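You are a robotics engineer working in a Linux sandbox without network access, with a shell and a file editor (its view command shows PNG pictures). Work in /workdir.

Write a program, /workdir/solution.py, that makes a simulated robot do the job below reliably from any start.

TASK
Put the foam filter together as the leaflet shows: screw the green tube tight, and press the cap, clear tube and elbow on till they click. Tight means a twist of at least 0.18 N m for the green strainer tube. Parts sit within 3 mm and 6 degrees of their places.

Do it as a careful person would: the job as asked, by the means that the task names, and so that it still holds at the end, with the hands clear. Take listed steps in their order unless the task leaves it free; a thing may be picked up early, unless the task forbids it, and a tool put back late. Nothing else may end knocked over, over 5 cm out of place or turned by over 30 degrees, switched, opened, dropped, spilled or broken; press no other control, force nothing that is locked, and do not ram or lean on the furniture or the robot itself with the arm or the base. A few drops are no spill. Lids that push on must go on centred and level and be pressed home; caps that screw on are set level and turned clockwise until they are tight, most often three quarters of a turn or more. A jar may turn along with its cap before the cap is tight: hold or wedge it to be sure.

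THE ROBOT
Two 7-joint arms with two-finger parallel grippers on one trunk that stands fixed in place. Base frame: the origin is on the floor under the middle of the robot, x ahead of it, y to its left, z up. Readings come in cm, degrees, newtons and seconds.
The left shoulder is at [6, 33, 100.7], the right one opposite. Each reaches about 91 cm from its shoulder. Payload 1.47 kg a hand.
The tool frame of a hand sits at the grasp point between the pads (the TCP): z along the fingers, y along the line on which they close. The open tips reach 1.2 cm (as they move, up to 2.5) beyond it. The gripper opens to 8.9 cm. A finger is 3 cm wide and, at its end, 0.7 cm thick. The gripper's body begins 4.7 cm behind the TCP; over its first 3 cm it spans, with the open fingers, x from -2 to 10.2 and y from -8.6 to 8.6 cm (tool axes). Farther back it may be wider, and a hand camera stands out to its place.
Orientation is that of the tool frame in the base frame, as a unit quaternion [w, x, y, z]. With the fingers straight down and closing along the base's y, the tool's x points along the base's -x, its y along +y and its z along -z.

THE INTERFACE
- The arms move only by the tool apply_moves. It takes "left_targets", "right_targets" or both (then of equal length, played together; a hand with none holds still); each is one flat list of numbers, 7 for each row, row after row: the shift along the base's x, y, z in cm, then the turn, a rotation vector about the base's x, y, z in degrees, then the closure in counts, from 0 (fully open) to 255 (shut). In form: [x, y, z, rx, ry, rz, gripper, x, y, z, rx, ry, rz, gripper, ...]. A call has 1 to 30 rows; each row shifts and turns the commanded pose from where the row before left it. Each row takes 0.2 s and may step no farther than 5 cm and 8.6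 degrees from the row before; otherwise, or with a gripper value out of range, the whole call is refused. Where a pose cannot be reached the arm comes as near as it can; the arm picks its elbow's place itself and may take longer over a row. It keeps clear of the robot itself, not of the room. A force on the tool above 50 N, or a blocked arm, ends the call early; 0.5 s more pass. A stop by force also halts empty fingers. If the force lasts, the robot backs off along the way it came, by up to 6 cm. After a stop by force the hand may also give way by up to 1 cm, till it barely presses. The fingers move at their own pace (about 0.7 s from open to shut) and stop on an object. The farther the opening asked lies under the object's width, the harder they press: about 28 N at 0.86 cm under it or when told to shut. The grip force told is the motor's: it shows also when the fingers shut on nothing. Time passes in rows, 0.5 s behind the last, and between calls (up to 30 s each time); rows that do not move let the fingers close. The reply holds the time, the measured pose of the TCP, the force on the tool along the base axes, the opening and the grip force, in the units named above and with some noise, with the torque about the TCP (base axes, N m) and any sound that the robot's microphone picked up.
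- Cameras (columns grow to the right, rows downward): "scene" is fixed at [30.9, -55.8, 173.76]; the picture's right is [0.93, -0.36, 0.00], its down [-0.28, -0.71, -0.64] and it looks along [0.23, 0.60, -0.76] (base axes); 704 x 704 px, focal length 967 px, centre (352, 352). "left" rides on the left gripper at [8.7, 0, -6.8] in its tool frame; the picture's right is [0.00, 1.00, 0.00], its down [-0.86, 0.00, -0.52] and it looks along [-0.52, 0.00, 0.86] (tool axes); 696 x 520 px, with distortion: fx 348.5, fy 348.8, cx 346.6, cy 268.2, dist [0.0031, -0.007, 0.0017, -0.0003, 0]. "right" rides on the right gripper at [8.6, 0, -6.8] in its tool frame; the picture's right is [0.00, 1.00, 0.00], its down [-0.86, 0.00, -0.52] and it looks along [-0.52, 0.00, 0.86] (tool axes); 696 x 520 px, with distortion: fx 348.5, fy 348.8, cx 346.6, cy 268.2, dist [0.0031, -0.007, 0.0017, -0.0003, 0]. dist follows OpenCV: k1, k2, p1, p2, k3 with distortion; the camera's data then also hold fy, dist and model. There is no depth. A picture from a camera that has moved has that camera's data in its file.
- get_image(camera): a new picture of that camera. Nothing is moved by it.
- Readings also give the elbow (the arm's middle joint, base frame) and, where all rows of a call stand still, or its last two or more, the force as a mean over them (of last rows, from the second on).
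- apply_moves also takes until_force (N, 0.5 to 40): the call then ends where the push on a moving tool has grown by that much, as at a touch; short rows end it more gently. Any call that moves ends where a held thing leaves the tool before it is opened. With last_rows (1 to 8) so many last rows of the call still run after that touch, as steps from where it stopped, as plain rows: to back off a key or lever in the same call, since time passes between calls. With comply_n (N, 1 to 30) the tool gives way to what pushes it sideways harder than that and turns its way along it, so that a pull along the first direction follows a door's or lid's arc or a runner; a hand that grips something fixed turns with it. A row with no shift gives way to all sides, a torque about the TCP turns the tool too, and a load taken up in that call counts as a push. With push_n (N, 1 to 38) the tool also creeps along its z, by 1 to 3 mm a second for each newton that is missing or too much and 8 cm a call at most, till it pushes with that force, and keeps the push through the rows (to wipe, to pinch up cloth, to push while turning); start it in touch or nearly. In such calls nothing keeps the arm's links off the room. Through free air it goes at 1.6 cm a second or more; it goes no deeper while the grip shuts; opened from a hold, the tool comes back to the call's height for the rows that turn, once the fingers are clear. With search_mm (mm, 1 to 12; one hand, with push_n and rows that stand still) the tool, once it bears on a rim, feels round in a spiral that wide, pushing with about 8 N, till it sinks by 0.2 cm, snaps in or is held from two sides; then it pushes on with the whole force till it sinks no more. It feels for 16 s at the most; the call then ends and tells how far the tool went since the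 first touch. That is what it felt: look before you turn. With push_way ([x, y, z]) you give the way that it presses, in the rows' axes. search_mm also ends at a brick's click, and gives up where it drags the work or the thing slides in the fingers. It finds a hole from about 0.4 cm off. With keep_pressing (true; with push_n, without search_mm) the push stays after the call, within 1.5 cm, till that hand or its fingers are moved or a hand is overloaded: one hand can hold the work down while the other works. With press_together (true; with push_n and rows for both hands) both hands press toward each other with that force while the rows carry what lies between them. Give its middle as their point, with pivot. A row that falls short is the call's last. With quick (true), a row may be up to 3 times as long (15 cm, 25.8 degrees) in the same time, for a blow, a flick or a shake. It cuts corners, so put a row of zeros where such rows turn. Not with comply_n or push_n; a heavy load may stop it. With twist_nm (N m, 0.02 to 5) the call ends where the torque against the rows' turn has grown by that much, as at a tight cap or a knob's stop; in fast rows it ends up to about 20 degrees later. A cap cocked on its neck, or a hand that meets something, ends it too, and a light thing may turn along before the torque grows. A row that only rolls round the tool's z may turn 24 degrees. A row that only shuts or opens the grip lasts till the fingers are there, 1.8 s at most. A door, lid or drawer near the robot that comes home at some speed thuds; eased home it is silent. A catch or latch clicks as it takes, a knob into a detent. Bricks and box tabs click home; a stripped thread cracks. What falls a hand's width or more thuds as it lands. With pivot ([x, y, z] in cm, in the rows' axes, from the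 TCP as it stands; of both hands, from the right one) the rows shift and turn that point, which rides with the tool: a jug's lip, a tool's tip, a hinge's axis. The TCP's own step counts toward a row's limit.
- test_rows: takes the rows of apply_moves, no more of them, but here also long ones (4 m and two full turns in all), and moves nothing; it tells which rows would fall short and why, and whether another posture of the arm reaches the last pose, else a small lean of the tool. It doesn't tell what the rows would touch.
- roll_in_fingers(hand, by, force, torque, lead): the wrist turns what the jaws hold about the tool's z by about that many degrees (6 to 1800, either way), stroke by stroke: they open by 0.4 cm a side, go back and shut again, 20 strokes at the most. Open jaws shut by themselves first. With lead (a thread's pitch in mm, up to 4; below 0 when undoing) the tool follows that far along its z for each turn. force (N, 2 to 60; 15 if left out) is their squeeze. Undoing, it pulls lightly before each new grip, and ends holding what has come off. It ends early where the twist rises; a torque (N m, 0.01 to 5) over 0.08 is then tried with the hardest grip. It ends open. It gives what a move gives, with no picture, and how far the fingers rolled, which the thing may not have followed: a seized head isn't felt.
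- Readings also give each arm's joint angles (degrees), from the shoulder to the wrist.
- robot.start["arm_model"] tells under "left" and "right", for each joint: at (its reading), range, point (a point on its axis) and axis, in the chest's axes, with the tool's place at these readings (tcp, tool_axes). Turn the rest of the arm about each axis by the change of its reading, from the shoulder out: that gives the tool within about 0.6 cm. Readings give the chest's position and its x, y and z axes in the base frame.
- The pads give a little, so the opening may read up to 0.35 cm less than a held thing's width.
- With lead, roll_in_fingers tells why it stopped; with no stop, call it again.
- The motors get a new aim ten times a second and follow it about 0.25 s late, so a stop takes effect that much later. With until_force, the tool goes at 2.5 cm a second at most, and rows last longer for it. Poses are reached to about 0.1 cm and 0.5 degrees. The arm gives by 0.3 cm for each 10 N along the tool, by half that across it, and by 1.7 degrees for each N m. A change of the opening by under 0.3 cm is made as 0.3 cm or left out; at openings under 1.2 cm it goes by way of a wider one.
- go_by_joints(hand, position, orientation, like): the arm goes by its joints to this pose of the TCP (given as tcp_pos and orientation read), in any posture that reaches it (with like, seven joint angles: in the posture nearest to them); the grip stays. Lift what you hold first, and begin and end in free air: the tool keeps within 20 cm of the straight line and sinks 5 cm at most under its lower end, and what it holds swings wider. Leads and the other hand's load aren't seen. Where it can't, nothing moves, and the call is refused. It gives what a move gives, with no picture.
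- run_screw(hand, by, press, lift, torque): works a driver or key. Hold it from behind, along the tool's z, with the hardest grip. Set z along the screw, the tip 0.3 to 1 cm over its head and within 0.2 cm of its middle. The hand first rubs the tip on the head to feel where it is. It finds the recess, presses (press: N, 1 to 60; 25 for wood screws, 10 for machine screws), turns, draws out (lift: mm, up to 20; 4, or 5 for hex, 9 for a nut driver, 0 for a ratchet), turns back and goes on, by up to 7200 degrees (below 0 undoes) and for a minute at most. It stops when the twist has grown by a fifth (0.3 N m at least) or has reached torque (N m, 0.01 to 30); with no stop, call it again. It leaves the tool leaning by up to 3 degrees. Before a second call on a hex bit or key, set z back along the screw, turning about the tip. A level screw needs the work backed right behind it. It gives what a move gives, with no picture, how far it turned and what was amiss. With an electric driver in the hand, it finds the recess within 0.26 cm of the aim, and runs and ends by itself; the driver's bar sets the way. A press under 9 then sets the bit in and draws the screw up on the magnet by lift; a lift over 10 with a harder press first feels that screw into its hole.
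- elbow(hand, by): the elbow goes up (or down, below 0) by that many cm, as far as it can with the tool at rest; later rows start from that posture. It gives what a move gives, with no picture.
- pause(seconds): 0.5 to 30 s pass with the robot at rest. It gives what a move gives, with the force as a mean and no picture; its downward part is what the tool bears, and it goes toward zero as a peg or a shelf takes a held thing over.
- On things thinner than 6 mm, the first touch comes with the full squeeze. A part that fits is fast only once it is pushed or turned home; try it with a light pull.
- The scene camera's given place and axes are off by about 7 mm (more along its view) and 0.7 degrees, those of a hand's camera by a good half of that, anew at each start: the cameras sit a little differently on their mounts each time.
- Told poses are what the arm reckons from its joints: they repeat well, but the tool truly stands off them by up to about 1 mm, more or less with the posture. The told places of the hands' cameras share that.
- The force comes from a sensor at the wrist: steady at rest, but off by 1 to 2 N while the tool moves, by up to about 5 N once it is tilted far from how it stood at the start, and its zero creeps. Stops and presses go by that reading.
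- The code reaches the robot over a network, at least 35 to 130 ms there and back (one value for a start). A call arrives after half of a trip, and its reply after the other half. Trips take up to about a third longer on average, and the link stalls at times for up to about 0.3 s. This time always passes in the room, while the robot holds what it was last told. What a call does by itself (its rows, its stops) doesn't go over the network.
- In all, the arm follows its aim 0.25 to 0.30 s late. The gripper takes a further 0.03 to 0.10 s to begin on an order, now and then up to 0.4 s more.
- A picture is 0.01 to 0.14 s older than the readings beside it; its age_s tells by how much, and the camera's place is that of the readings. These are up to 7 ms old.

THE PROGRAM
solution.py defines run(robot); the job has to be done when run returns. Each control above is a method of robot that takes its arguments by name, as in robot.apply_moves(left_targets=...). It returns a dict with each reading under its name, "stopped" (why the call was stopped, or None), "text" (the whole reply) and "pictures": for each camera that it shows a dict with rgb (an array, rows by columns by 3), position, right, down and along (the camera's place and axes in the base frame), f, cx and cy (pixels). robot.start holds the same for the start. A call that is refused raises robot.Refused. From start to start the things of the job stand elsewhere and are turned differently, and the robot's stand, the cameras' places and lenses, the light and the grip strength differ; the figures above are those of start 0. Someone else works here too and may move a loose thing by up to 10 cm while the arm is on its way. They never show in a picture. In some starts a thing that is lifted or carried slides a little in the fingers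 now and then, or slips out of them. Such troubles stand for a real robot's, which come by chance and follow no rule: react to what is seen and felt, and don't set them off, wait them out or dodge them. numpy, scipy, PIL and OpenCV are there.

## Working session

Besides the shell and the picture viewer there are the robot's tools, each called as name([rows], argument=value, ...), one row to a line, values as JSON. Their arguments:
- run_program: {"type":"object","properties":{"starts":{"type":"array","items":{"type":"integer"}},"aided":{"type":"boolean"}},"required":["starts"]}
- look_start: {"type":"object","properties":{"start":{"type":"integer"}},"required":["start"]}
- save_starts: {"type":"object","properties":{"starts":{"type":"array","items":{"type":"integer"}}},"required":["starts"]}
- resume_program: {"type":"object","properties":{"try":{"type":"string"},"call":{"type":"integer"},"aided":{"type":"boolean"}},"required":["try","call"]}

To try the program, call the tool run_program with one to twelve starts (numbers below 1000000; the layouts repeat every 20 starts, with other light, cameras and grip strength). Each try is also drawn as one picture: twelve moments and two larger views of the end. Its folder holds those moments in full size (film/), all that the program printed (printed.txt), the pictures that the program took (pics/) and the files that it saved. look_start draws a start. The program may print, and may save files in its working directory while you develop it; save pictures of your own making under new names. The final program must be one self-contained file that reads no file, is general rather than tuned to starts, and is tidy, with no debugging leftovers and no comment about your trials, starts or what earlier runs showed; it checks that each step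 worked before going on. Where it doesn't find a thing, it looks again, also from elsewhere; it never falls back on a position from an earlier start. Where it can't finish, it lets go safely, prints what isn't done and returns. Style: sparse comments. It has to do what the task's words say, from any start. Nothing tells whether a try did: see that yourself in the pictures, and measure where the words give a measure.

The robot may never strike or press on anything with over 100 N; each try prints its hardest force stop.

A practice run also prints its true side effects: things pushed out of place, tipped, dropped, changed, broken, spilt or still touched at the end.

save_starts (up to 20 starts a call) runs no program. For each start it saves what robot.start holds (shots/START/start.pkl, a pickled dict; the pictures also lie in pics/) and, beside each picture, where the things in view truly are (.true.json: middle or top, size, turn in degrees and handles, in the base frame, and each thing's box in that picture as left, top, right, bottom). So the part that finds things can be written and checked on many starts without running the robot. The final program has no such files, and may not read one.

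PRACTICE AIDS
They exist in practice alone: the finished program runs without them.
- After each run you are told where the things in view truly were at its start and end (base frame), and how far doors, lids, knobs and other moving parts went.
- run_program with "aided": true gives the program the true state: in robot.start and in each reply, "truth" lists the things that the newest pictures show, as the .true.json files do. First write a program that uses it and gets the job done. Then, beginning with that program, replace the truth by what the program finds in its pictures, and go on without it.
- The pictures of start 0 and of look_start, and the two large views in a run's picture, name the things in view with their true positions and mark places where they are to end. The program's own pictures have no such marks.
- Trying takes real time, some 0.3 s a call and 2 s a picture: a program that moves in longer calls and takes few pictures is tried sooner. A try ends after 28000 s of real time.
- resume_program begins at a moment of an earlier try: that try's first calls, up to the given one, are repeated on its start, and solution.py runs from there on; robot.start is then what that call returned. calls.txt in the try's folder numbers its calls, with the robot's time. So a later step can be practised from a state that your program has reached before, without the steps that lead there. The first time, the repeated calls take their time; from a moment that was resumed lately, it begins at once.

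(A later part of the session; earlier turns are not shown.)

```bash
cd /workdir && cat build.sh && wc -l src/*.py dev/*.py && cat src/a_geo.py
```

```text
#!/bin/sh
cd /workdir
if [ "$1" = dev ]; then cat src/[a-z]_*.py dev/hooks.py $2 > solution.py; else cat src/[a-z]_*.py > solution.py; fi
python3 -m py_compile solution.py && wc -l solution.py
  180 src/a_geo.py
  303 src/b_vis.py
  212 src/c_arm.py
  513 src/d_job.py
  156 dev/base.py
   17 dev/crop.py
   82 dev/dims.py
   52 dev/fitdims.py
  102 dev/hooks.py
   31 dev/ik.py
  100 dev/mock.py
   19 dev/mont.py
   48 dev/off.py
   44 dev/vis0.py
 1859 total
"""Builds the foam filter. All lengths are in cm, angles in degrees, forces in N."""
from collections import namedtuple

import cv2
import numpy as np
from scipy.ndimage import gaussian_filter1d, median_filter
from scipy.spatial.distance import cdist
from scipy.spatial.transform import Rotation

UP = np.array([0., 0., 1.])
BENCH, TRAY, TRAY_RIM = 75.0, 75.4, 76.5
SHOULDER = {'left': np.array([6., 33., 100.7]), 'right': np.array([6., -33., 100.7])}
WIDEST = 8.9
CAMERA, SIGHT = np.array([8.7, 0., -6.8]), np.array([-0.52, 0., 0.86])


def turn(vector):
    return Rotation.from_rotvec(np.radians(np.asarray(vector, float))).as_matrix()


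def turn_vector(matrix):
    return np.degrees(Rotation.from_matrix(matrix).as_rotvec())


def spin(angle):
    return turn([0, 0, angle])


def unit(v):
    return v / np.maximum(np.linalg.norm(v, axis=-1, keepdims=True), 1e-9)


def bearing(v):
    return np.degrees(np.arctan2(v[1], v[0]))


def wrap(angle):
    return (angle + 180) % 360 - 180


def leaning(heading, lean):
    """Tool axes with the fingers leaning towards the heading and the camera on top."""
    return spin(heading) @ turn([0, -lean, 0]) @ np.diag([1., -1., -1.])


def finger_tip(gap):
    """How far the tips reach beyond the TCP; they swing on an arc."""
    return np.sqrt(5.5 ** 2 - (gap / 2 - 0.9) ** 2) - 3.0


def finger_corner(gap):
    """The lowest edge of the leaning fingers, in tool axes."""
    return np.array([-1.5, 0., finger_tip(gap)])


# ---------------------------------------------------------------- shapes

def on_axis(place):
    return np.array(place, float) if np.ndim(place) else place * UP


def pipe(radius, start, end, bore=0., wall=True):
    return radius, on_axis(start), on_axis(end), bore, wall


def circle(radius, centre, axis=UP, count=None):
    """Rows of a point on the circle and the tangent there."""
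    count = count or int(14 + 8 * radius)
    a = (np.arange(count)[:, None] + 0.5) * 2 * np.pi / count
    across = np.cross([0, 1, 0], axis)
    out = np.cos(a) * across + np.sin(a) * np.cross(axis, across)
    return np.hstack([on_axis(centre) + radius * out, np.cross(axis, out)])


class Shape:
    """A part as pipes and rims, with sample points on its walls, skin and inside."""

    def __init__(self, tint, pipes, rims, opaque=True):
        self.tint, self.opaque = tint, opaque
        self.rims = np.vstack([circle(*rim) for rim in rims])
        self.radii, self.starts, ends, self.bores, _ = (np.array(column) for column in zip(*pipes))
        self.axes, self.lengths = unit(ends - self.starts), np.linalg.norm(ends - self.starts, axis=1)
        walls, core, skin = [], [], []
        for (radius, start, _, bore, wall), axis, length in zip(pipes, self.axes, self.lengths):
            if wall:
                count = int(length / 0.4) + 1
                centres = start + (np.arange(count)[:, None] + 0.5) * length / count * axis
                walls += [[*c, *axis, radius] for c in centres]
                inner = (radius + bore) / 2 if bore else 0.65 * radius
                core += [circle(inner, c, axis, int(4 + 3 * radius)) for c in centres[::3]]
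                skin += [circle(radius, start + s * axis, axis, int(6 + 4 * radius))
                         for s in np.linspace(0, length, int(length) + 2)]
        self.walls, self.core, self.skin = np.array(walls), np.vstack(core)[:, :3], np.vstack(skin)[:, :3]
        self.height, self.radius = self.skin[:, 2].max(), self.radii[0]
        self.round = not ends[:, :2].any()

    def hides(self, points, eye, slack=0.04):
        """Which points have some of this shape between them and the eye."""
        ray = unit(eye - points)[:, None]
        rel = points[:, None] - self.starts
        z, dz = (rel * self.axes).sum(2), (ray * self.axes).sum(2)
        a = np.maximum(1 - dz ** 2, 1e-9)
        b, c = (rel * ray).sum(2) - z * dz, (rel ** 2).sum(2) - z ** 2
        dz = np.where(abs(dz) < 1e-6, 1e-6, dz)

        def within(radius):
            root = np.sqrt(np.maximum(b ** 2 - a * (c - radius ** 2), 0))
            return (-b - root) / a, (-b + root) / a

        ends = (slack / 2 - z) / dz, (self.lengths - slack / 2 - z) / dz
        near, far = within(self.radii - slack)
        near = np.maximum(np.maximum(near, np.minimum(*ends)), 0)
        far = np.minimum(far, np.maximum(*ends))
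        bore_near, bore_far = within(self.bores + slack)
        return ((near < far) & ((near < bore_near) | (far > bore_far))).any(1)


def tube(tint, radius, height, bore, **more):
    rims = [(r, z) for r in (radius, bore) for z in (0, height)]
    return Shape(tint, [pipe(radius, 0, height, bore)], rims, **more)


def foam(tint, height):
    rims = [(r, z) for r, edge in ((2.79, 0.03), (1.4, 0), (1.245, 0.14)) for z in (edge, height - edge)]
    return Shape(tint, [pipe(2.79, 0.03, height - 0.03, 1.4), pipe(1.6, 0.14, height - 0.14, 1.245, wall=False)], rims)


def elbow():
    bend = [(1.2 - 1.2 * np.cos(a), 0, 1.57 + 1.2 * np.sin(a)) for a in np.radians([0, 22, 45, 68, 90])]
    line = [1.25, *bend, (2.6, 0, 2.77)]
    return Shape('dark', [pipe(1.18, 0, 1.25)] + [pipe(0.9, a, b) for a, b in zip(line, line[1:])],
                 [(1.18, 0), (1.18, 1.25), (0.9, line[1]), (0.9, line[-1], np.array([1., 0, 0]))])


SHAPES = {
    'foot': Shape('grey', [pipe(5.31, 0, 0.85), pipe(2.4, 0.85, 1.6, wall=False), pipe(1.055, 1.95, 4.35),
                           pipe(0.88, 4.35, 4.55, wall=False), pipe(0.49, 4.55, 5.7)],
                  [(5.31, 0), (5.31, 0.85), (1.055, 1.95), (1.055, 4.35), (0.49, 4.55), (0.49, 5.7)]),
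    'cartridge': tube('beads', 2.8, 2.58, 1.12),
    'green tube': Shape('green', [pipe(1.9, 0, 0.68), pipe(1.185, 0.68, 7.35, 0.815)],
                        [(1.9, 0), (1.9, 0.68), (1.185, 7.35), (0.815, 7.35)]),
    'black ring': foam('dark', 2.2),
    'blue ring': foam('blue', 1.8),
    'yellow ring': foam('yellow', 1.6),
    'air stone': Shape('blue', [pipe(0.72, 0.08, 2.88)], [(0.72, 0.08), (0.72, 2.88)]),
    'cap': Shape('dark', [pipe(2.29, 0, 1.18), pipe(2.1, 1.18, 1.4, wall=False), pipe(0.68, 1.4, 2.32)],
                 [(2.29, 0), (2.29, 1.18), (0.68, 1.4), (0.68, 2.32)]),
    'clear tube': tube('grey', 0.89, 6, 0.71, opaque=False),
    'elbow': elbow(),
}


class Body:
    """A part somewhere: the middle of its underside and its axes."""

    def __init__(self, name, place, axes=np.eye(3), squash=np.eye(3)):
        self.name, self.shape = name, SHAPES[name]
        self.place, self.axes, self.squash = np.array(place, float), np.array(axes), squash

    def moved(self, shift=(0, 0, 0), rotation=np.eye(3), about=None):
        about = self.place if about is None else about
        return Body(self.name, about + rotation @ (self.place - about) + shift, rotation @ self.axes, self.squash)

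    def world(self, points):
        return self.place + points @ (self.axes @ self.squash).T

    def local(self, points):
        return (points - self.place) @ np.linalg.inv(self.axes @ self.squash).T

    def middle(self):
        return self.world(self.shape.height / 2 * UP)

    def skin(self):
        return self.world(self.shape.skin)

    def tilt(self):
        return np.degrees(np.arccos(np.clip(self.axes[2, 2], -1, 1)))

    def heading(self):
        return bearing(self.axes[:, 0])
```

```bash
cd /workdir && cat src/b_vis.py
```

```text
# ---------------------------------------------------------------- seeing

def ramp(x, low, high):
    return np.clip((x - low) / (high - low), 0, 1)


def sample(image, uv):
    return cv2.remap(image, np.ascontiguousarray(uv, np.float32), None, cv2.INTER_LINEAR)


def agreement(field, normals):
    """Mean match of the edge field with the normals, every direction counting about the same."""
    nx, ny = normals.T
    weights = 1 / (((normals @ normals.T) ** 16).sum(1) + len(normals) / 15)
    return (weights * (nx * nx - ny * ny) @ field[..., 0] + weights * 2 * nx * ny @ field[..., 1]) / weights.sum()


class View:
    """One picture of a hand's camera. mount is that camera's shift and turn off its told place."""

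    def __init__(self, picture, mount, tcp, tool, gap):
        self.mount, self.told = mount, np.array(picture['position'], float)
        u, _, vt = np.linalg.svd(np.column_stack([picture[k] for k in ('right', 'down', 'along')]))
        self.told_axes = u @ vt
        self.focal = np.array([picture['f'], picture.get('fy', picture['f'])])
        self.centre = np.array([picture['cx'], picture['cy']]) - 0.5
        self.distortion = picture.get('dist', np.zeros(5))
        self.locate_eye()
        rgb = picture['rgb'].astype(np.float32)
        self.image = cv2.GaussianBlur(rgb, (0, 0), 0.7)
        self.free = self.beside_fingers(tcp, tool, gap)
        self.field = self.edge_field(rgb) * self.free[..., None]
        self.tints = {}

    def locate_eye(self):
        self.eye = self.told + self.told_axes @ self.mount[:3]
        self.axes = self.told_axes @ turn(self.mount[3:])

    def project(self, points):
        local = (points - self.eye) @ self.axes
        x, y = np.moveaxis(np.clip(local[..., :2] / np.maximum(local[..., 2:], 0.5), -2, 2), -1, 0)
        k1, k2, p1, p2, k3 = self.distortion
        r2 = x * x + y * y
        g = 1 + r2 * (k1 + r2 * (k2 + r2 * k3))
        bent = [x * g + 2 * p1 * x * y + p2 * (r2 + 2 * x * x), y * g + p1 * (r2 + 2 * y * y) + 2 * p2 * x * y]
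        return np.stack(bent, -1) * self.focal + self.centre

    def beside_fingers(self, tcp, tool, gap):
        free = np.ones(self.image.shape[:2], np.float32)
        inner, tip = gap / 2 - 0.08, finger_tip(gap) + 0.1
        pad = [(1.6, inner, tip), (1.6, inner + 0.9, tip), (1.6, inner, tip - 3.9), (1.6, inner + 0.9, tip - 3.9)]
        back = [(1.2, inner + 1.6, tip - 0.8), (1.2, inner + 1.9, tip - 4), (1.6, inner + 0.2, tip - 4)]
        link = [(1.7, inner + 0.2, tip - 3.2), (1.7, inner + 2.4, tip - 3.2), (1.7, 0.9, -6), (1.7, inner + 3.5, -6)]
        for piece in (pad, back, link):
            for side in (1, -1):
                corners = np.vstack([np.array(piece) * [face, side, 1] for face in (1, -1)])
                hull = cv2.convexHull(self.project(tcp + corners @ tool.T).astype(np.int32))
                cv2.fillConvexPoly(free, hull, 0)
        free[:4], free[-4:], free[:, :4], free[:, -4:] = 0, 0, 0, 0
        return free

    @staticmethod
    def edge_field(rgb):
        """Edge direction as a doubled angle, of length near 1 on any edge that stands out of the grain."""
        soft = cv2.GaussianBlur(rgb, (0, 0), 1.0)
        gx, gy = cv2.Sobel(soft, cv2.CV_32F, 1, 0), cv2.Sobel(soft, cv2.CV_32F, 0, 1)
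        xx, yy, xy = (gx * gx).sum(2), (gy * gy).sum(2), (gx * gy).sum(2)
        level = cv2.dilate(xx + yy, np.ones((5, 5))) + 6 * np.percentile(xx + yy, 30) + 20
        return 1.4 * cv2.GaussianBlur(np.dstack([xx - yy, 2 * xy]) / level[..., None], (0, 0), 0.7).astype(np.float32)

    def tint(self, name):
        """How well each pixel suits a part's colour, 0 to 1."""
        if not self.tints:
            soft = cv2.GaussianBlur(self.image, (0, 0), 1.0)
            r, g, b = np.moveaxis(soft / (soft.sum(2, keepdims=True) + 15), 2, 0)
            light = soft.mean(2) / max(np.percentile(soft.mean(2), 95), 120)
            plain = ramp(np.maximum(abs(r - b), abs(2 * g - r - b)), 0.16, 0.09)
            orange = ramp(r - g, 0.025, 0.055) * ramp(g - b, 0, 0.02) * ramp(g - b, 0.16, 0.12)
            self.tints = {
                'yellow': ramp(g - b, 0.11, 0.17) * ramp(r - g, -0.04, 0),
                'blue': ramp(b - r, 0.11, 0.2) * ramp(b - g, 0, 0.04),
                'green': ramp(g - np.maximum(r, b), 0.02, 0.07),
                'dark': plain * ramp(light, 0.6, 0.45),
                'grey': plain * ramp(light, 0.15, 0.3),
                'beads': ramp(cv2.GaussianBlur(orange, (0, 0), 4), 0.02, 0.2) * ramp(light, 0.15, 0.3) * ramp(g - b, 0.18, 0.13),
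            }
            self.tints = {k: np.where(self.free > 0, v, 0.6).astype(np.float32) for k, v in self.tints.items()}
        return self.tints[name]

    def outline(self, body, others):
        """The body's edge points in sight, their pixels and the edge normals there."""
        shape, eye = body.shape, body.local(self.eye)
        centre, axis, radius = shape.walls[:, :3], shape.walls[:, 3:6], shape.walls[:, 6:]
        towards = eye - centre - ((eye - centre) * axis).sum(1, keepdims=True) * axis
        cos = radius / np.maximum(np.linalg.norm(towards, axis=1, keepdims=True), 1e-6)
        front, side = cos * unit(towards), np.sqrt(np.maximum(1 - cos ** 2, 0)) * np.cross(axis, unit(towards))
        walls = [np.hstack([centre + radius * (front + s * side), axis])[cos[:, 0] < 0.6] for s in (1, -1)]
        edges = np.vstack([shape.rims, *walls])
        edges = edges[~shape.hides(edges[:, :3], eye)]
        edges = edges[~self.covered(body.world(edges[:, :3]), body, others)]
        uv = self.project(body.world(edges[:, :3]))
        along = self.project(body.world(edges[:, :3] + 0.01 * edges[:, 3:])) - uv
        # Edges seen end on keep fewer of their points.
        stretch = np.linalg.norm(along, axis=1) * np.linalg.norm(eye - edges[:, :3], axis=1) / self.focal[0]
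        kept = np.arange(len(uv)) * 0.618 % 1 < stretch / 0.007
        return edges[kept, :3], uv[kept], unit(along[kept])[:, ::-1] * [1, -1]

    def covered(self, points, body, others):
        hidden = np.zeros(len(points), bool)
        for other in others:
            if other.name != body.name and other.shape.opaque:
                rays = unit(np.array([other.middle(), body.middle()]) - self.eye)
                if rays[0] @ rays[1] > 0.85:
                    hidden |= other.shape.hides(other.local(points), other.local(self.eye))
        return hidden

    def slopes(self, points, ways):
        return np.stack([(self.project(points + 0.05 * w) - self.project(points)) / 0.05 for w in ways], 1)

    def scores(self, bodies, others, ways, grid):
        """Agreement of edges and colour for the bodies shifted together by each grid step along the ways."""
        def swept(image, p):
            slopes = self.slopes(p, ways).astype(np.float32)
            return sample(image, self.project(p).astype(np.float32)[:, None] + grid @ slopes)

        everything = [*bodies, *others]
        outlines = [self.outline(b, everything) for b in bodies]
        points = np.vstack([b.world(o[0]) for b, o in zip(bodies, outlines)])
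        if len(points) < 10:
            return np.zeros(len(grid))
        every = max(1, len(points) // 70)
        edges = agreement(swept(self.field, points[::every]), np.vstack([o[2] for o in outlines])[::every])
        tints = [swept(self.tint(b.shape.tint), core) for b in bodies for core in [self.core(b, everything)] if len(core)]
        return edges * (np.vstack(tints).mean(0) if tints else 1)

    def core(self, body, others):
        points = body.world(body.shape.core)
        return points[~self.covered(points, body, others)]

    def rate(self, body, others=()):
        """How much of the body is in the picture, and how well its edges and colour agree there."""
        _, uv, normals = self.outline(body, others)
        seen = sample(self.free, uv[None])[0] > 0.99 if len(uv) else []
        if np.sum(seen) < 8:
            return Rating(0., 0., 0.)
        edges = agreement(sample(self.field, uv[None, seen])[0], normals[seen])
        core = self.project(np.vstack([self.core(body, others), body.skin()[:1]]))[None]
        free = sample(self.free, core)[0, :-1]
        colour = (sample(self.tint(body.shape.tint), core)[0, :-1] @ free + 0.7) / (free.sum() + 1)
        return Rating(float(np.mean(seen)), float(edges), float(colour))

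    def marks(self, body, others, reach):
        """The picture's edges within reach (pixels) of the body's outline."""
        points, uv, normals = self.outline(body, others)
        if not len(points):
            return Marks(self, body, points, uv, normals, np.zeros(0))
        steps = np.arange(-reach - 1, reach + 1.01, 0.5)
        line = uv[:, None] + steps[:, None] * normals[:, None]
        along = (normals[:, ::-1] * [1, -1])[:, None]
        profile = sum(cv2.remap(self.image, (line + a * along).astype(np.float32), None, cv2.INTER_CUBIC)
                      for a in (-1, 0, 1)) / 3
        slope = np.linalg.norm(profile[:, 2:] - profile[:, :-2], axis=2)
        before, here, after = slope[:, :-2], slope[:, 1:-1], slope[:, 2:]
        merit = np.sqrt(here) * np.exp(-0.5 * (steps[2:-2] / reach) ** 2) * ((here >= before) & (here >= after))
        best = np.arange(len(points)), merit.argmax(1)
        before, here, after = before[best], here[best], after[best]
        offset = steps[2:-2][best[1]] + 0.25 * (before - after) / np.minimum(before - 2 * here + after, -1e-6)
        good = (merit[best] > 0) & (sample(self.free, uv[None])[0] > 0.99)
        found = uv + np.clip(offset, -reach, reach)[:, None] * normals
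        return Marks(self, body, points[good], found[good], normals[good], ramp(here[good], 1.5, 10))


Rating = namedtuple('Rating', 'share edges colour')
Marks = namedtuple('Marks', 'view body points uv normals weights')


class Play:
    """Bodies that may move as one, by about so many cm and degrees along and about the frame's axes."""

    def __init__(self, bodies, spread, frame=np.eye(3)):
        self.bodies, self.spread, self.frame = bodies, np.array(spread, float), frame
        self.about, self.gone = bodies[0].middle(), np.zeros(6)

    def move(self, step):
        shift, rotation = self.frame @ step[:3], turn(self.frame @ step[3:])
        for body in self.bodies:
            moved = body.moved(shift, rotation, self.about)
            body.place, body.axes = moved.place, moved.axes
        self.about, self.gone = self.about + shift, self.gone + step


MOUNT_SPREAD = np.array([0.5, 0.5, 0.5, 0.5, 0.5, 0.5])


def adjust(marks, plays, scale, mount=None):
    """One robust least-squares step that lays the outlines on the marks; may also correct a camera's mount."""
    size = 6 * len(plays) + 6
    spread = np.concatenate([p.spread for p in plays] + [MOUNT_SPREAD])
    gone = np.concatenate([p.gone for p in plays] + [np.zeros(6) if mount is None else mount])
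    normal, gradient = np.diag(spread ** -2), gone / spread ** 2
    for view, body, points, uv, normals, weights in marks:
        points = body.world(points)
        local = (points - view.eye) @ view.axes
        miss = ((view.project(points) - uv) * normals).sum(1)
        pull = normals * view.focal / local[:, 2:]
        pull = np.column_stack([pull, -(pull * local[:, :2]).sum(1) / local[:, 2]])
        rows = np.zeros((len(points), size))
        for i, play in enumerate(plays):
            if body in play.bodies:
                push = pull @ view.axes.T
                lever = np.radians(np.cross(points - play.about, push))
                rows[:, 6 * i:6 * i + 6] = np.hstack([push @ play.frame, lever @ play.frame])
        if mount is not None:
            rows[:, -6:] = np.hstack([-pull, np.radians(np.cross(pull, local))])
        weights = weights / (1 + (miss / scale) ** 2) / 2
        normal += rows.T @ (rows * weights[:, None])
        gradient += rows.T @ (weights * miss)
    step = -np.linalg.solve(normal, gradient)
    for i, play in enumerate(plays):
        play.move(step[6 * i:6 * i + 6])
    if mount is not None:
        mount += step[-6:]
        for view in {m.view for m in marks}:
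            view.locate_eye()


def refine(views, plays, others=(), reaches=(3.5, 2.5, 2, 1.5), mount=None):
    bodies = [b for p in plays for b in p.bodies]
    for reach in reaches:
        marks = [v.marks(b, [*bodies, *others], reach) for v in views for b in bodies]
        for _ in range(2):
            adjust(marks, plays, reach / 3, mount)


LEVEL = np.eye(3)[:2]
STANDING = (1, 1, 0.01, 0.05, 0.05, 10)


def rate(views, body, others=()):
    """Mean rating over the views that show enough of the body."""
    ratings = np.array([v.rate(body, others) for v in views])
    weights = ramp(ratings[:, 0], 0.2, 0.7) + 1e-6
    return Rating(ratings[:, 0].mean(), *(weights @ ratings[:, 1:] / weights.sum()))


def merit(rating):
    return rating.edges * rating.colour * ramp(rating.share, 0.2, 0.7)


def scan(views, bodies, others, spans, ways=LEVEL):
    """The best score within spans along two ways, and the shift that gives it."""
    paces = np.max([np.linalg.norm(v.slopes(bodies[-1].skin(), ways), axis=2).max(0) for v in views], 0)
    steps = [np.linspace(-s, s, 2 * int(min(s * pace / 1.5, 40)) + 3) for s, pace in zip(spans, paces)]
    grid = np.stack(np.meshgrid(*steps), -1).reshape(-1, 2).astype(np.float32)
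    scores = sum(v.scores(bodies, others, ways, grid) for v in views)
    return scores.max(), grid[scores.argmax()] @ np.array(ways)


def best_match(views, seeds, others, spans, spread=STANDING, frame=np.eye(3), ways=LEVEL, keep=3, allowed=None):
    """Searches round each seed; gives the best fitted body and its rating."""
    scans = sorted(((*scan(views, [s], others, spans, ways), s) for s in seeds), key=lambda s: -s[0])
    bodies = [seed.moved(shift) for _, shift, seed in scans]
    found = []
    for body in [b for b in bodies if allowed is None or allowed(b)][:keep]:
        refine(views, [Play([body], spread, frame)], others)
        found.append((body, rate(views, body, others)))
    return max(found, key=lambda f: merit(f[1]), default=(None, Rating(0., 0., 0.)))


def apart(a, b):
    return np.linalg.norm((a.middle() - b.middle())[:2]) > max(a.shape.radius, b.shape.radius)


def sweep(views, poses, others, around, radius, **more):
    """Looks for a part in each of these poses all over the bench within radius of a place."""
    view = views[0]
    span = 0.06 * (view.eye[2] - BENCH)
    steps = np.arange(-np.ceil(radius / span / 2), np.ceil(radius / span / 2) + 1) * 2 * span
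    places = np.array([(around[0] + x, around[1] + y, poses[0].middle()[2]) for x in steps for y in steps])
    size = int(2 * span * view.focal[0] / (view.eye[2] - BENCH)) + 9
    coloured = cv2.dilate(view.tint(poses[0].shape.tint) * view.free, np.ones((size, size)))
    places = places[sample(coloured, view.project(places)[None])[0] > 0.5]
    seeds = [pose.moved([*(place - pose.middle())[:2], 0]) for place in places for pose in poses]

    def vacant(body):
        return all(apart(body, other) for other in others if other.name != body.name)

    return best_match(views, seeds, others, (span, span), keep=6, allowed=vacant, **more)


def nipple_bearing(views, cap):
    """Where the cap's small air nipple stands; it shows as a dark spot on the top."""
    angles = np.arange(0, 360, 2.)
    spot = np.array([(1.74 + x, y, z) for x, y in ((0.17, 0), (0, 0.17), (-0.17, 0), (0, -0.17)) for z in (1.4, 1.6)])
    points = cap.place + np.array([spot @ spin(a).T for a in angles])
    darkness = np.zeros(len(angles))
    for view in views:
        uv = view.project(points)
        light = np.log(sample(view.image, uv).mean((1, 2)) + 3)
        darkness += (median_filter(light, 25, mode='wrap') - light) * (sample(view.free, uv).min(1) > 0.99)
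    return angles[gaussian_filter1d(darkness, 2, mode='wrap').argmax()]
```

```bash
cd /workdir && cat src/c_arm.py
```

```text
# ---------------------------------------------------------------- the arms

ELBOW_OUT = [-93, 67, 126, 129, -69, 82, 47]
WRIST = np.array([-7.6, 0., -24.7])


class Trouble(Exception):
    """Something isn't as the step needs it."""


class Pose(namedtuple('Pose', 'tcp tool')):
    def shifted(self, shift):
        return Pose(self.tcp + shift, self.tool)

    def turned(self, rotation, about):
        return Pose(about + rotation @ (self.tcp - about), rotation @ self.tool)

    def forward(self):
        return unit(np.cross(UP, self.tool[:, 1]))

    def step_to(self, other):
        return np.concatenate([other.tcp - self.tcp, turn_vector(other.tool @ self.tool.T)])

    def towards(self, other, share):
        step = share * self.step_to(other)
        return Pose(self.tcp + step[:3], turn(step[3:]) @ self.tool)


def corner_at(point, heading, lean, gap):
    tool = leaning(heading, lean)
    return Pose(point - tool @ finger_corner(gap), tool)


def looking_at(point, distance, heading, lean):
    tool = leaning(heading, lean)
    return Pose(point - tool @ (CAMERA + distance * SIGHT), tool)


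def hand_balls(gap):
    """Balls that fill the hand and wrist: x, y, z in tool axes, and radius."""
    inner, tip = gap / 2, finger_tip(gap)
    finger = [(x, inner + 0.4, tip - z, 0.45) for x in (-1.1, 0, 1.1) for z in (0.4, 1.2, 2.0, 3.0)]
    finger += [(x, inner + 1.1, tip - z, 0.7) for x in (-0.6, 0.6) for z in (1.6, 2.8)]
    finger += [(0, inner + 1.3, tip - 4.6, 1.4), (0, inner / 2 + 2.6, -5, 1.8), (0, 2, -7.5, 2.8), (0, 2, -11, 3)]
    body = [(0, 0, -7.2, 2.5), (-3.2, 0, -9.5, 1.8), (-3.2, 0, -12, 1.8), (9.3, 0, -8, 2.8), (5.5, 0, -12, 1.5),
            (0, 0, -16, 4.5), (0, 0, -21, 4.5), (0, 0, -27, 5.5), (-7.6, 0, -24.7, 7)]
    return np.vstack([finger, np.array(finger) * [1, -1, 1, 1], body])


def room(pose, gap, points, load=None):
    """The least distance of the hand, and of its load (points in tool axes), from these points."""
    balls = hand_balls(gap)
    if load is not None:
        balls = np.vstack([balls, np.column_stack([load, np.full(len(load), 0.2)])])
    centres, radii = pose.tcp + balls[:, :3] @ pose.tool.T, balls[:, 3]
    over_trays = (centres[:, 2] - radii)[radii > 1.5].min() - TRAY_RIM
    return min((cdist(centres, points) - radii[:, None]).min(initial=99), over_trays)


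class Hand:
    def __init__(self, robot, side):
        self.robot, self.side, self.shoulder = robot, side, SHOULDER[side]
        self.outwards = np.sign(self.shoulder[1])
        self.mount, self.opening, self.heard = np.zeros(6), WIDEST, ''
        self.load = None
        self.read(robot.start)
        self.aim = self.pose

    def read(self, reply):
        def reading(name):
            return np.array(reply[f'{self.side}_{name}'], float)

        self.pose = Pose(reading('tcp_pos'), Rotation.from_quat(np.roll(reading('orientation'), -1)).as_matrix())
        self.force = reading('mean force' if f'{self.side}_mean force' in reply else 'contact_force')
        self.moment, self.joints, self.elbow = reading('moment'), reading('joint angles'), reading('elbow')
        self.gap, self.squeeze = float(reading('finger_gap')), float(reading('finger_force'))
        self.stopped = reply.get('stopped') or ''
        self.heard += ''.join(line for line in reply.get('text', '').split('\n') if line.startswith('heard'))

    def follow(self, stages, pace=4., swing=8., still=1, **limits):
        """Leads the aim through poses and finger openings; tells whether nothing stopped it."""
        rows = []
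        for stage in stages:
            if isinstance(stage, Pose):
                step = self.aim.step_to(stage)
                count = int(np.ceil(max(np.linalg.norm(step[:3]) / pace, np.linalg.norm(step[3:]) / swing, 0.5)))
                rows += [self.row(step / count)] * count
                self.aim = stage
            else:
                rows.append(self.row())
                self.opening = stage
                rows += [self.row()] * 2
        rows += [self.row()] * still
        for first in range(0, len(rows), 30):
            reply = self.robot.apply_moves(**{f'{self.side}_targets': sum(rows[first:first + 30], [])}, **limits)
            self.read(reply)
            if self.stopped or 'out of reach' in reply['text']:
                self.aim = self.pose
                if not self.stopped:
                    raise Trouble(f'the {self.side} arm fell short')
                return False
        return True

    def row(self, step=np.zeros(6)):
        return [*step.tolist(), float(np.clip(255 * (1 - self.opening / WIDEST), 0, 255))]

    def go(self, *stages, **how):
        """A move that begins in free air."""
        self.aim = self.pose
        return self.follow(stages, **how)

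    def grip(self, opening):
        self.follow([opening])

    def feel(self):
        self.follow([], still=3)
        return self.force

    def lower(self, height, pace=0.3):
        """Goes straight down to a height of the TCP, past light touches; tells how much is missing."""
        for _ in range(8):
            before = self.pose.tcp[2]
            if self.follow([self.aim.shifted((height - self.aim.tcp[2]) * UP)], pace, until_force=4):
                break
            if self.pose.tcp[2] > before - 0.08:
                break
        return self.pose.tcp[2] - height

    def work_down(self, height, slack):
        """Lowers the load to within slack of a height, wiggling it under a light push where it catches."""
        for radius in (0.06, 0.14, 0.22):
            if self.lower(height) < slack:
                return True
            pushed = self.bearing_down(self.pose, 0.6)
            self.follow([pushed, *[pushed.shifted(radius * spin(a)[0]) for a in range(0, 360, 45)], pushed])
            self.follow([self.pose], still=0)
        return self.lower(height) < slack

    def bearing_down(self, pose, depth):
        """The aim at which the springy arm pushes straight down from this pose."""
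        out = pose.tcp - self.shoulder
        slope = 0.05 - out[2] / np.linalg.norm(out[:2])
        return pose.shifted(-depth * (UP + slope * unit(out * [1, 1, 0])))

    def heading_to(self, point):
        return bearing(point - self.shoulder)

    def askew(self, pose):
        return wrap(bearing(pose.forward()) - self.heading_to(pose.tcp))

    def strain(self, pose):
        """How awkward a pose is for the arm; up to about 1 is easy."""
        wrist = np.linalg.norm(pose.tcp - 24.7 * pose.tool[:, 2] - self.shoulder)
        across = -self.outwards * self.heading_to(pose.tcp)
        excess = np.maximum([(wrist - 62) / 5, (32 - wrist) / 5, (across - 36) / 8, abs(self.askew(pose)) / 60], 0)
        return excess @ excess

    def overlook(self):
        """A pose high on the hand's own side from which its camera sees half the bench."""
        return looking_at(self.shoulder + [50, 0, 16], 0, 0, 27)

    def untwist(self):
        """Goes to the overlook by the joints, with the elbow up."""
        tcp, tool = self.overlook()
        quaternion = np.roll(Rotation.from_matrix(tool).as_quat(), 1)
        self.read(self.robot.go_by_joints(hand=self.side, position=tcp.tolist(), orientation=quaternion.tolist(),
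                                          like=ELBOW_OUT))

    def elbow_circle(self):
        """How far the elbow has swung outwards from the top of its circle, and that circle's radius."""
        wrist = self.pose.tcp + self.pose.tool @ spin(self.outwards * self.joints[6]) @ WRIST
        line = unit(wrist - self.shoulder)
        side = unit(np.cross(UP, line))
        offset = np.array([np.cross(line, side), self.outwards * side]) @ (self.elbow - self.shoulder)
        return bearing(offset), np.linalg.norm(offset)

    def twisted(self):
        return self.elbow_circle()[0] < 5 or abs(self.joints[[0, 2, 4, 6]]).max() > 150

    def swing_elbow(self):
        """Keeps the elbow out to the side; straight up, shoulder and wrist would both lose a way to turn."""
        angle, radius = self.elbow_circle()
        wanted = 68 + np.clip(-0.4 * self.outwards * self.askew(self.pose), 0, 18)
        if angle > 0 and abs(angle - wanted) > 10:
            by = radius * (np.cos(np.radians(wanted)) - np.cos(np.radians(angle)))
            self.read(self.robot.elbow(hand=self.side, by=float(by)))

    def glide(self, *poses):
        """A long move through free air, in legs short enough for the elbow to be kept out."""
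        for pose in poses:
            start = self.pose
            step = start.step_to(pose)
            legs = int(max(np.linalg.norm(step[:3]) / 24, np.linalg.norm(step[3:]) / 32)) + 1
            for leg in range(legs):
                if not self.go(start.towards(pose, (leg + 1) / legs), pace=3 if self.load else 4):
                    raise Trouble(f'the {self.side} hand was stopped on its way')
                self.swing_elbow()

    def view(self):
        picture = self.robot.get_image(camera=self.side)['pictures'][self.side]
        return View(picture, self.mount, *self.pose, self.gap)

    def hold(self, body):
        """Notes where a held part is, in tool axes."""
        tool = self.pose.tool
        self.load = Body(body.name, tool.T @ (body.place - self.pose.tcp), tool.T @ body.axes, body.squash)

    def held(self, pose=None):
        tcp, tool = pose or self.pose
        return self.load.moved(tcp, tool, np.zeros(3))
```

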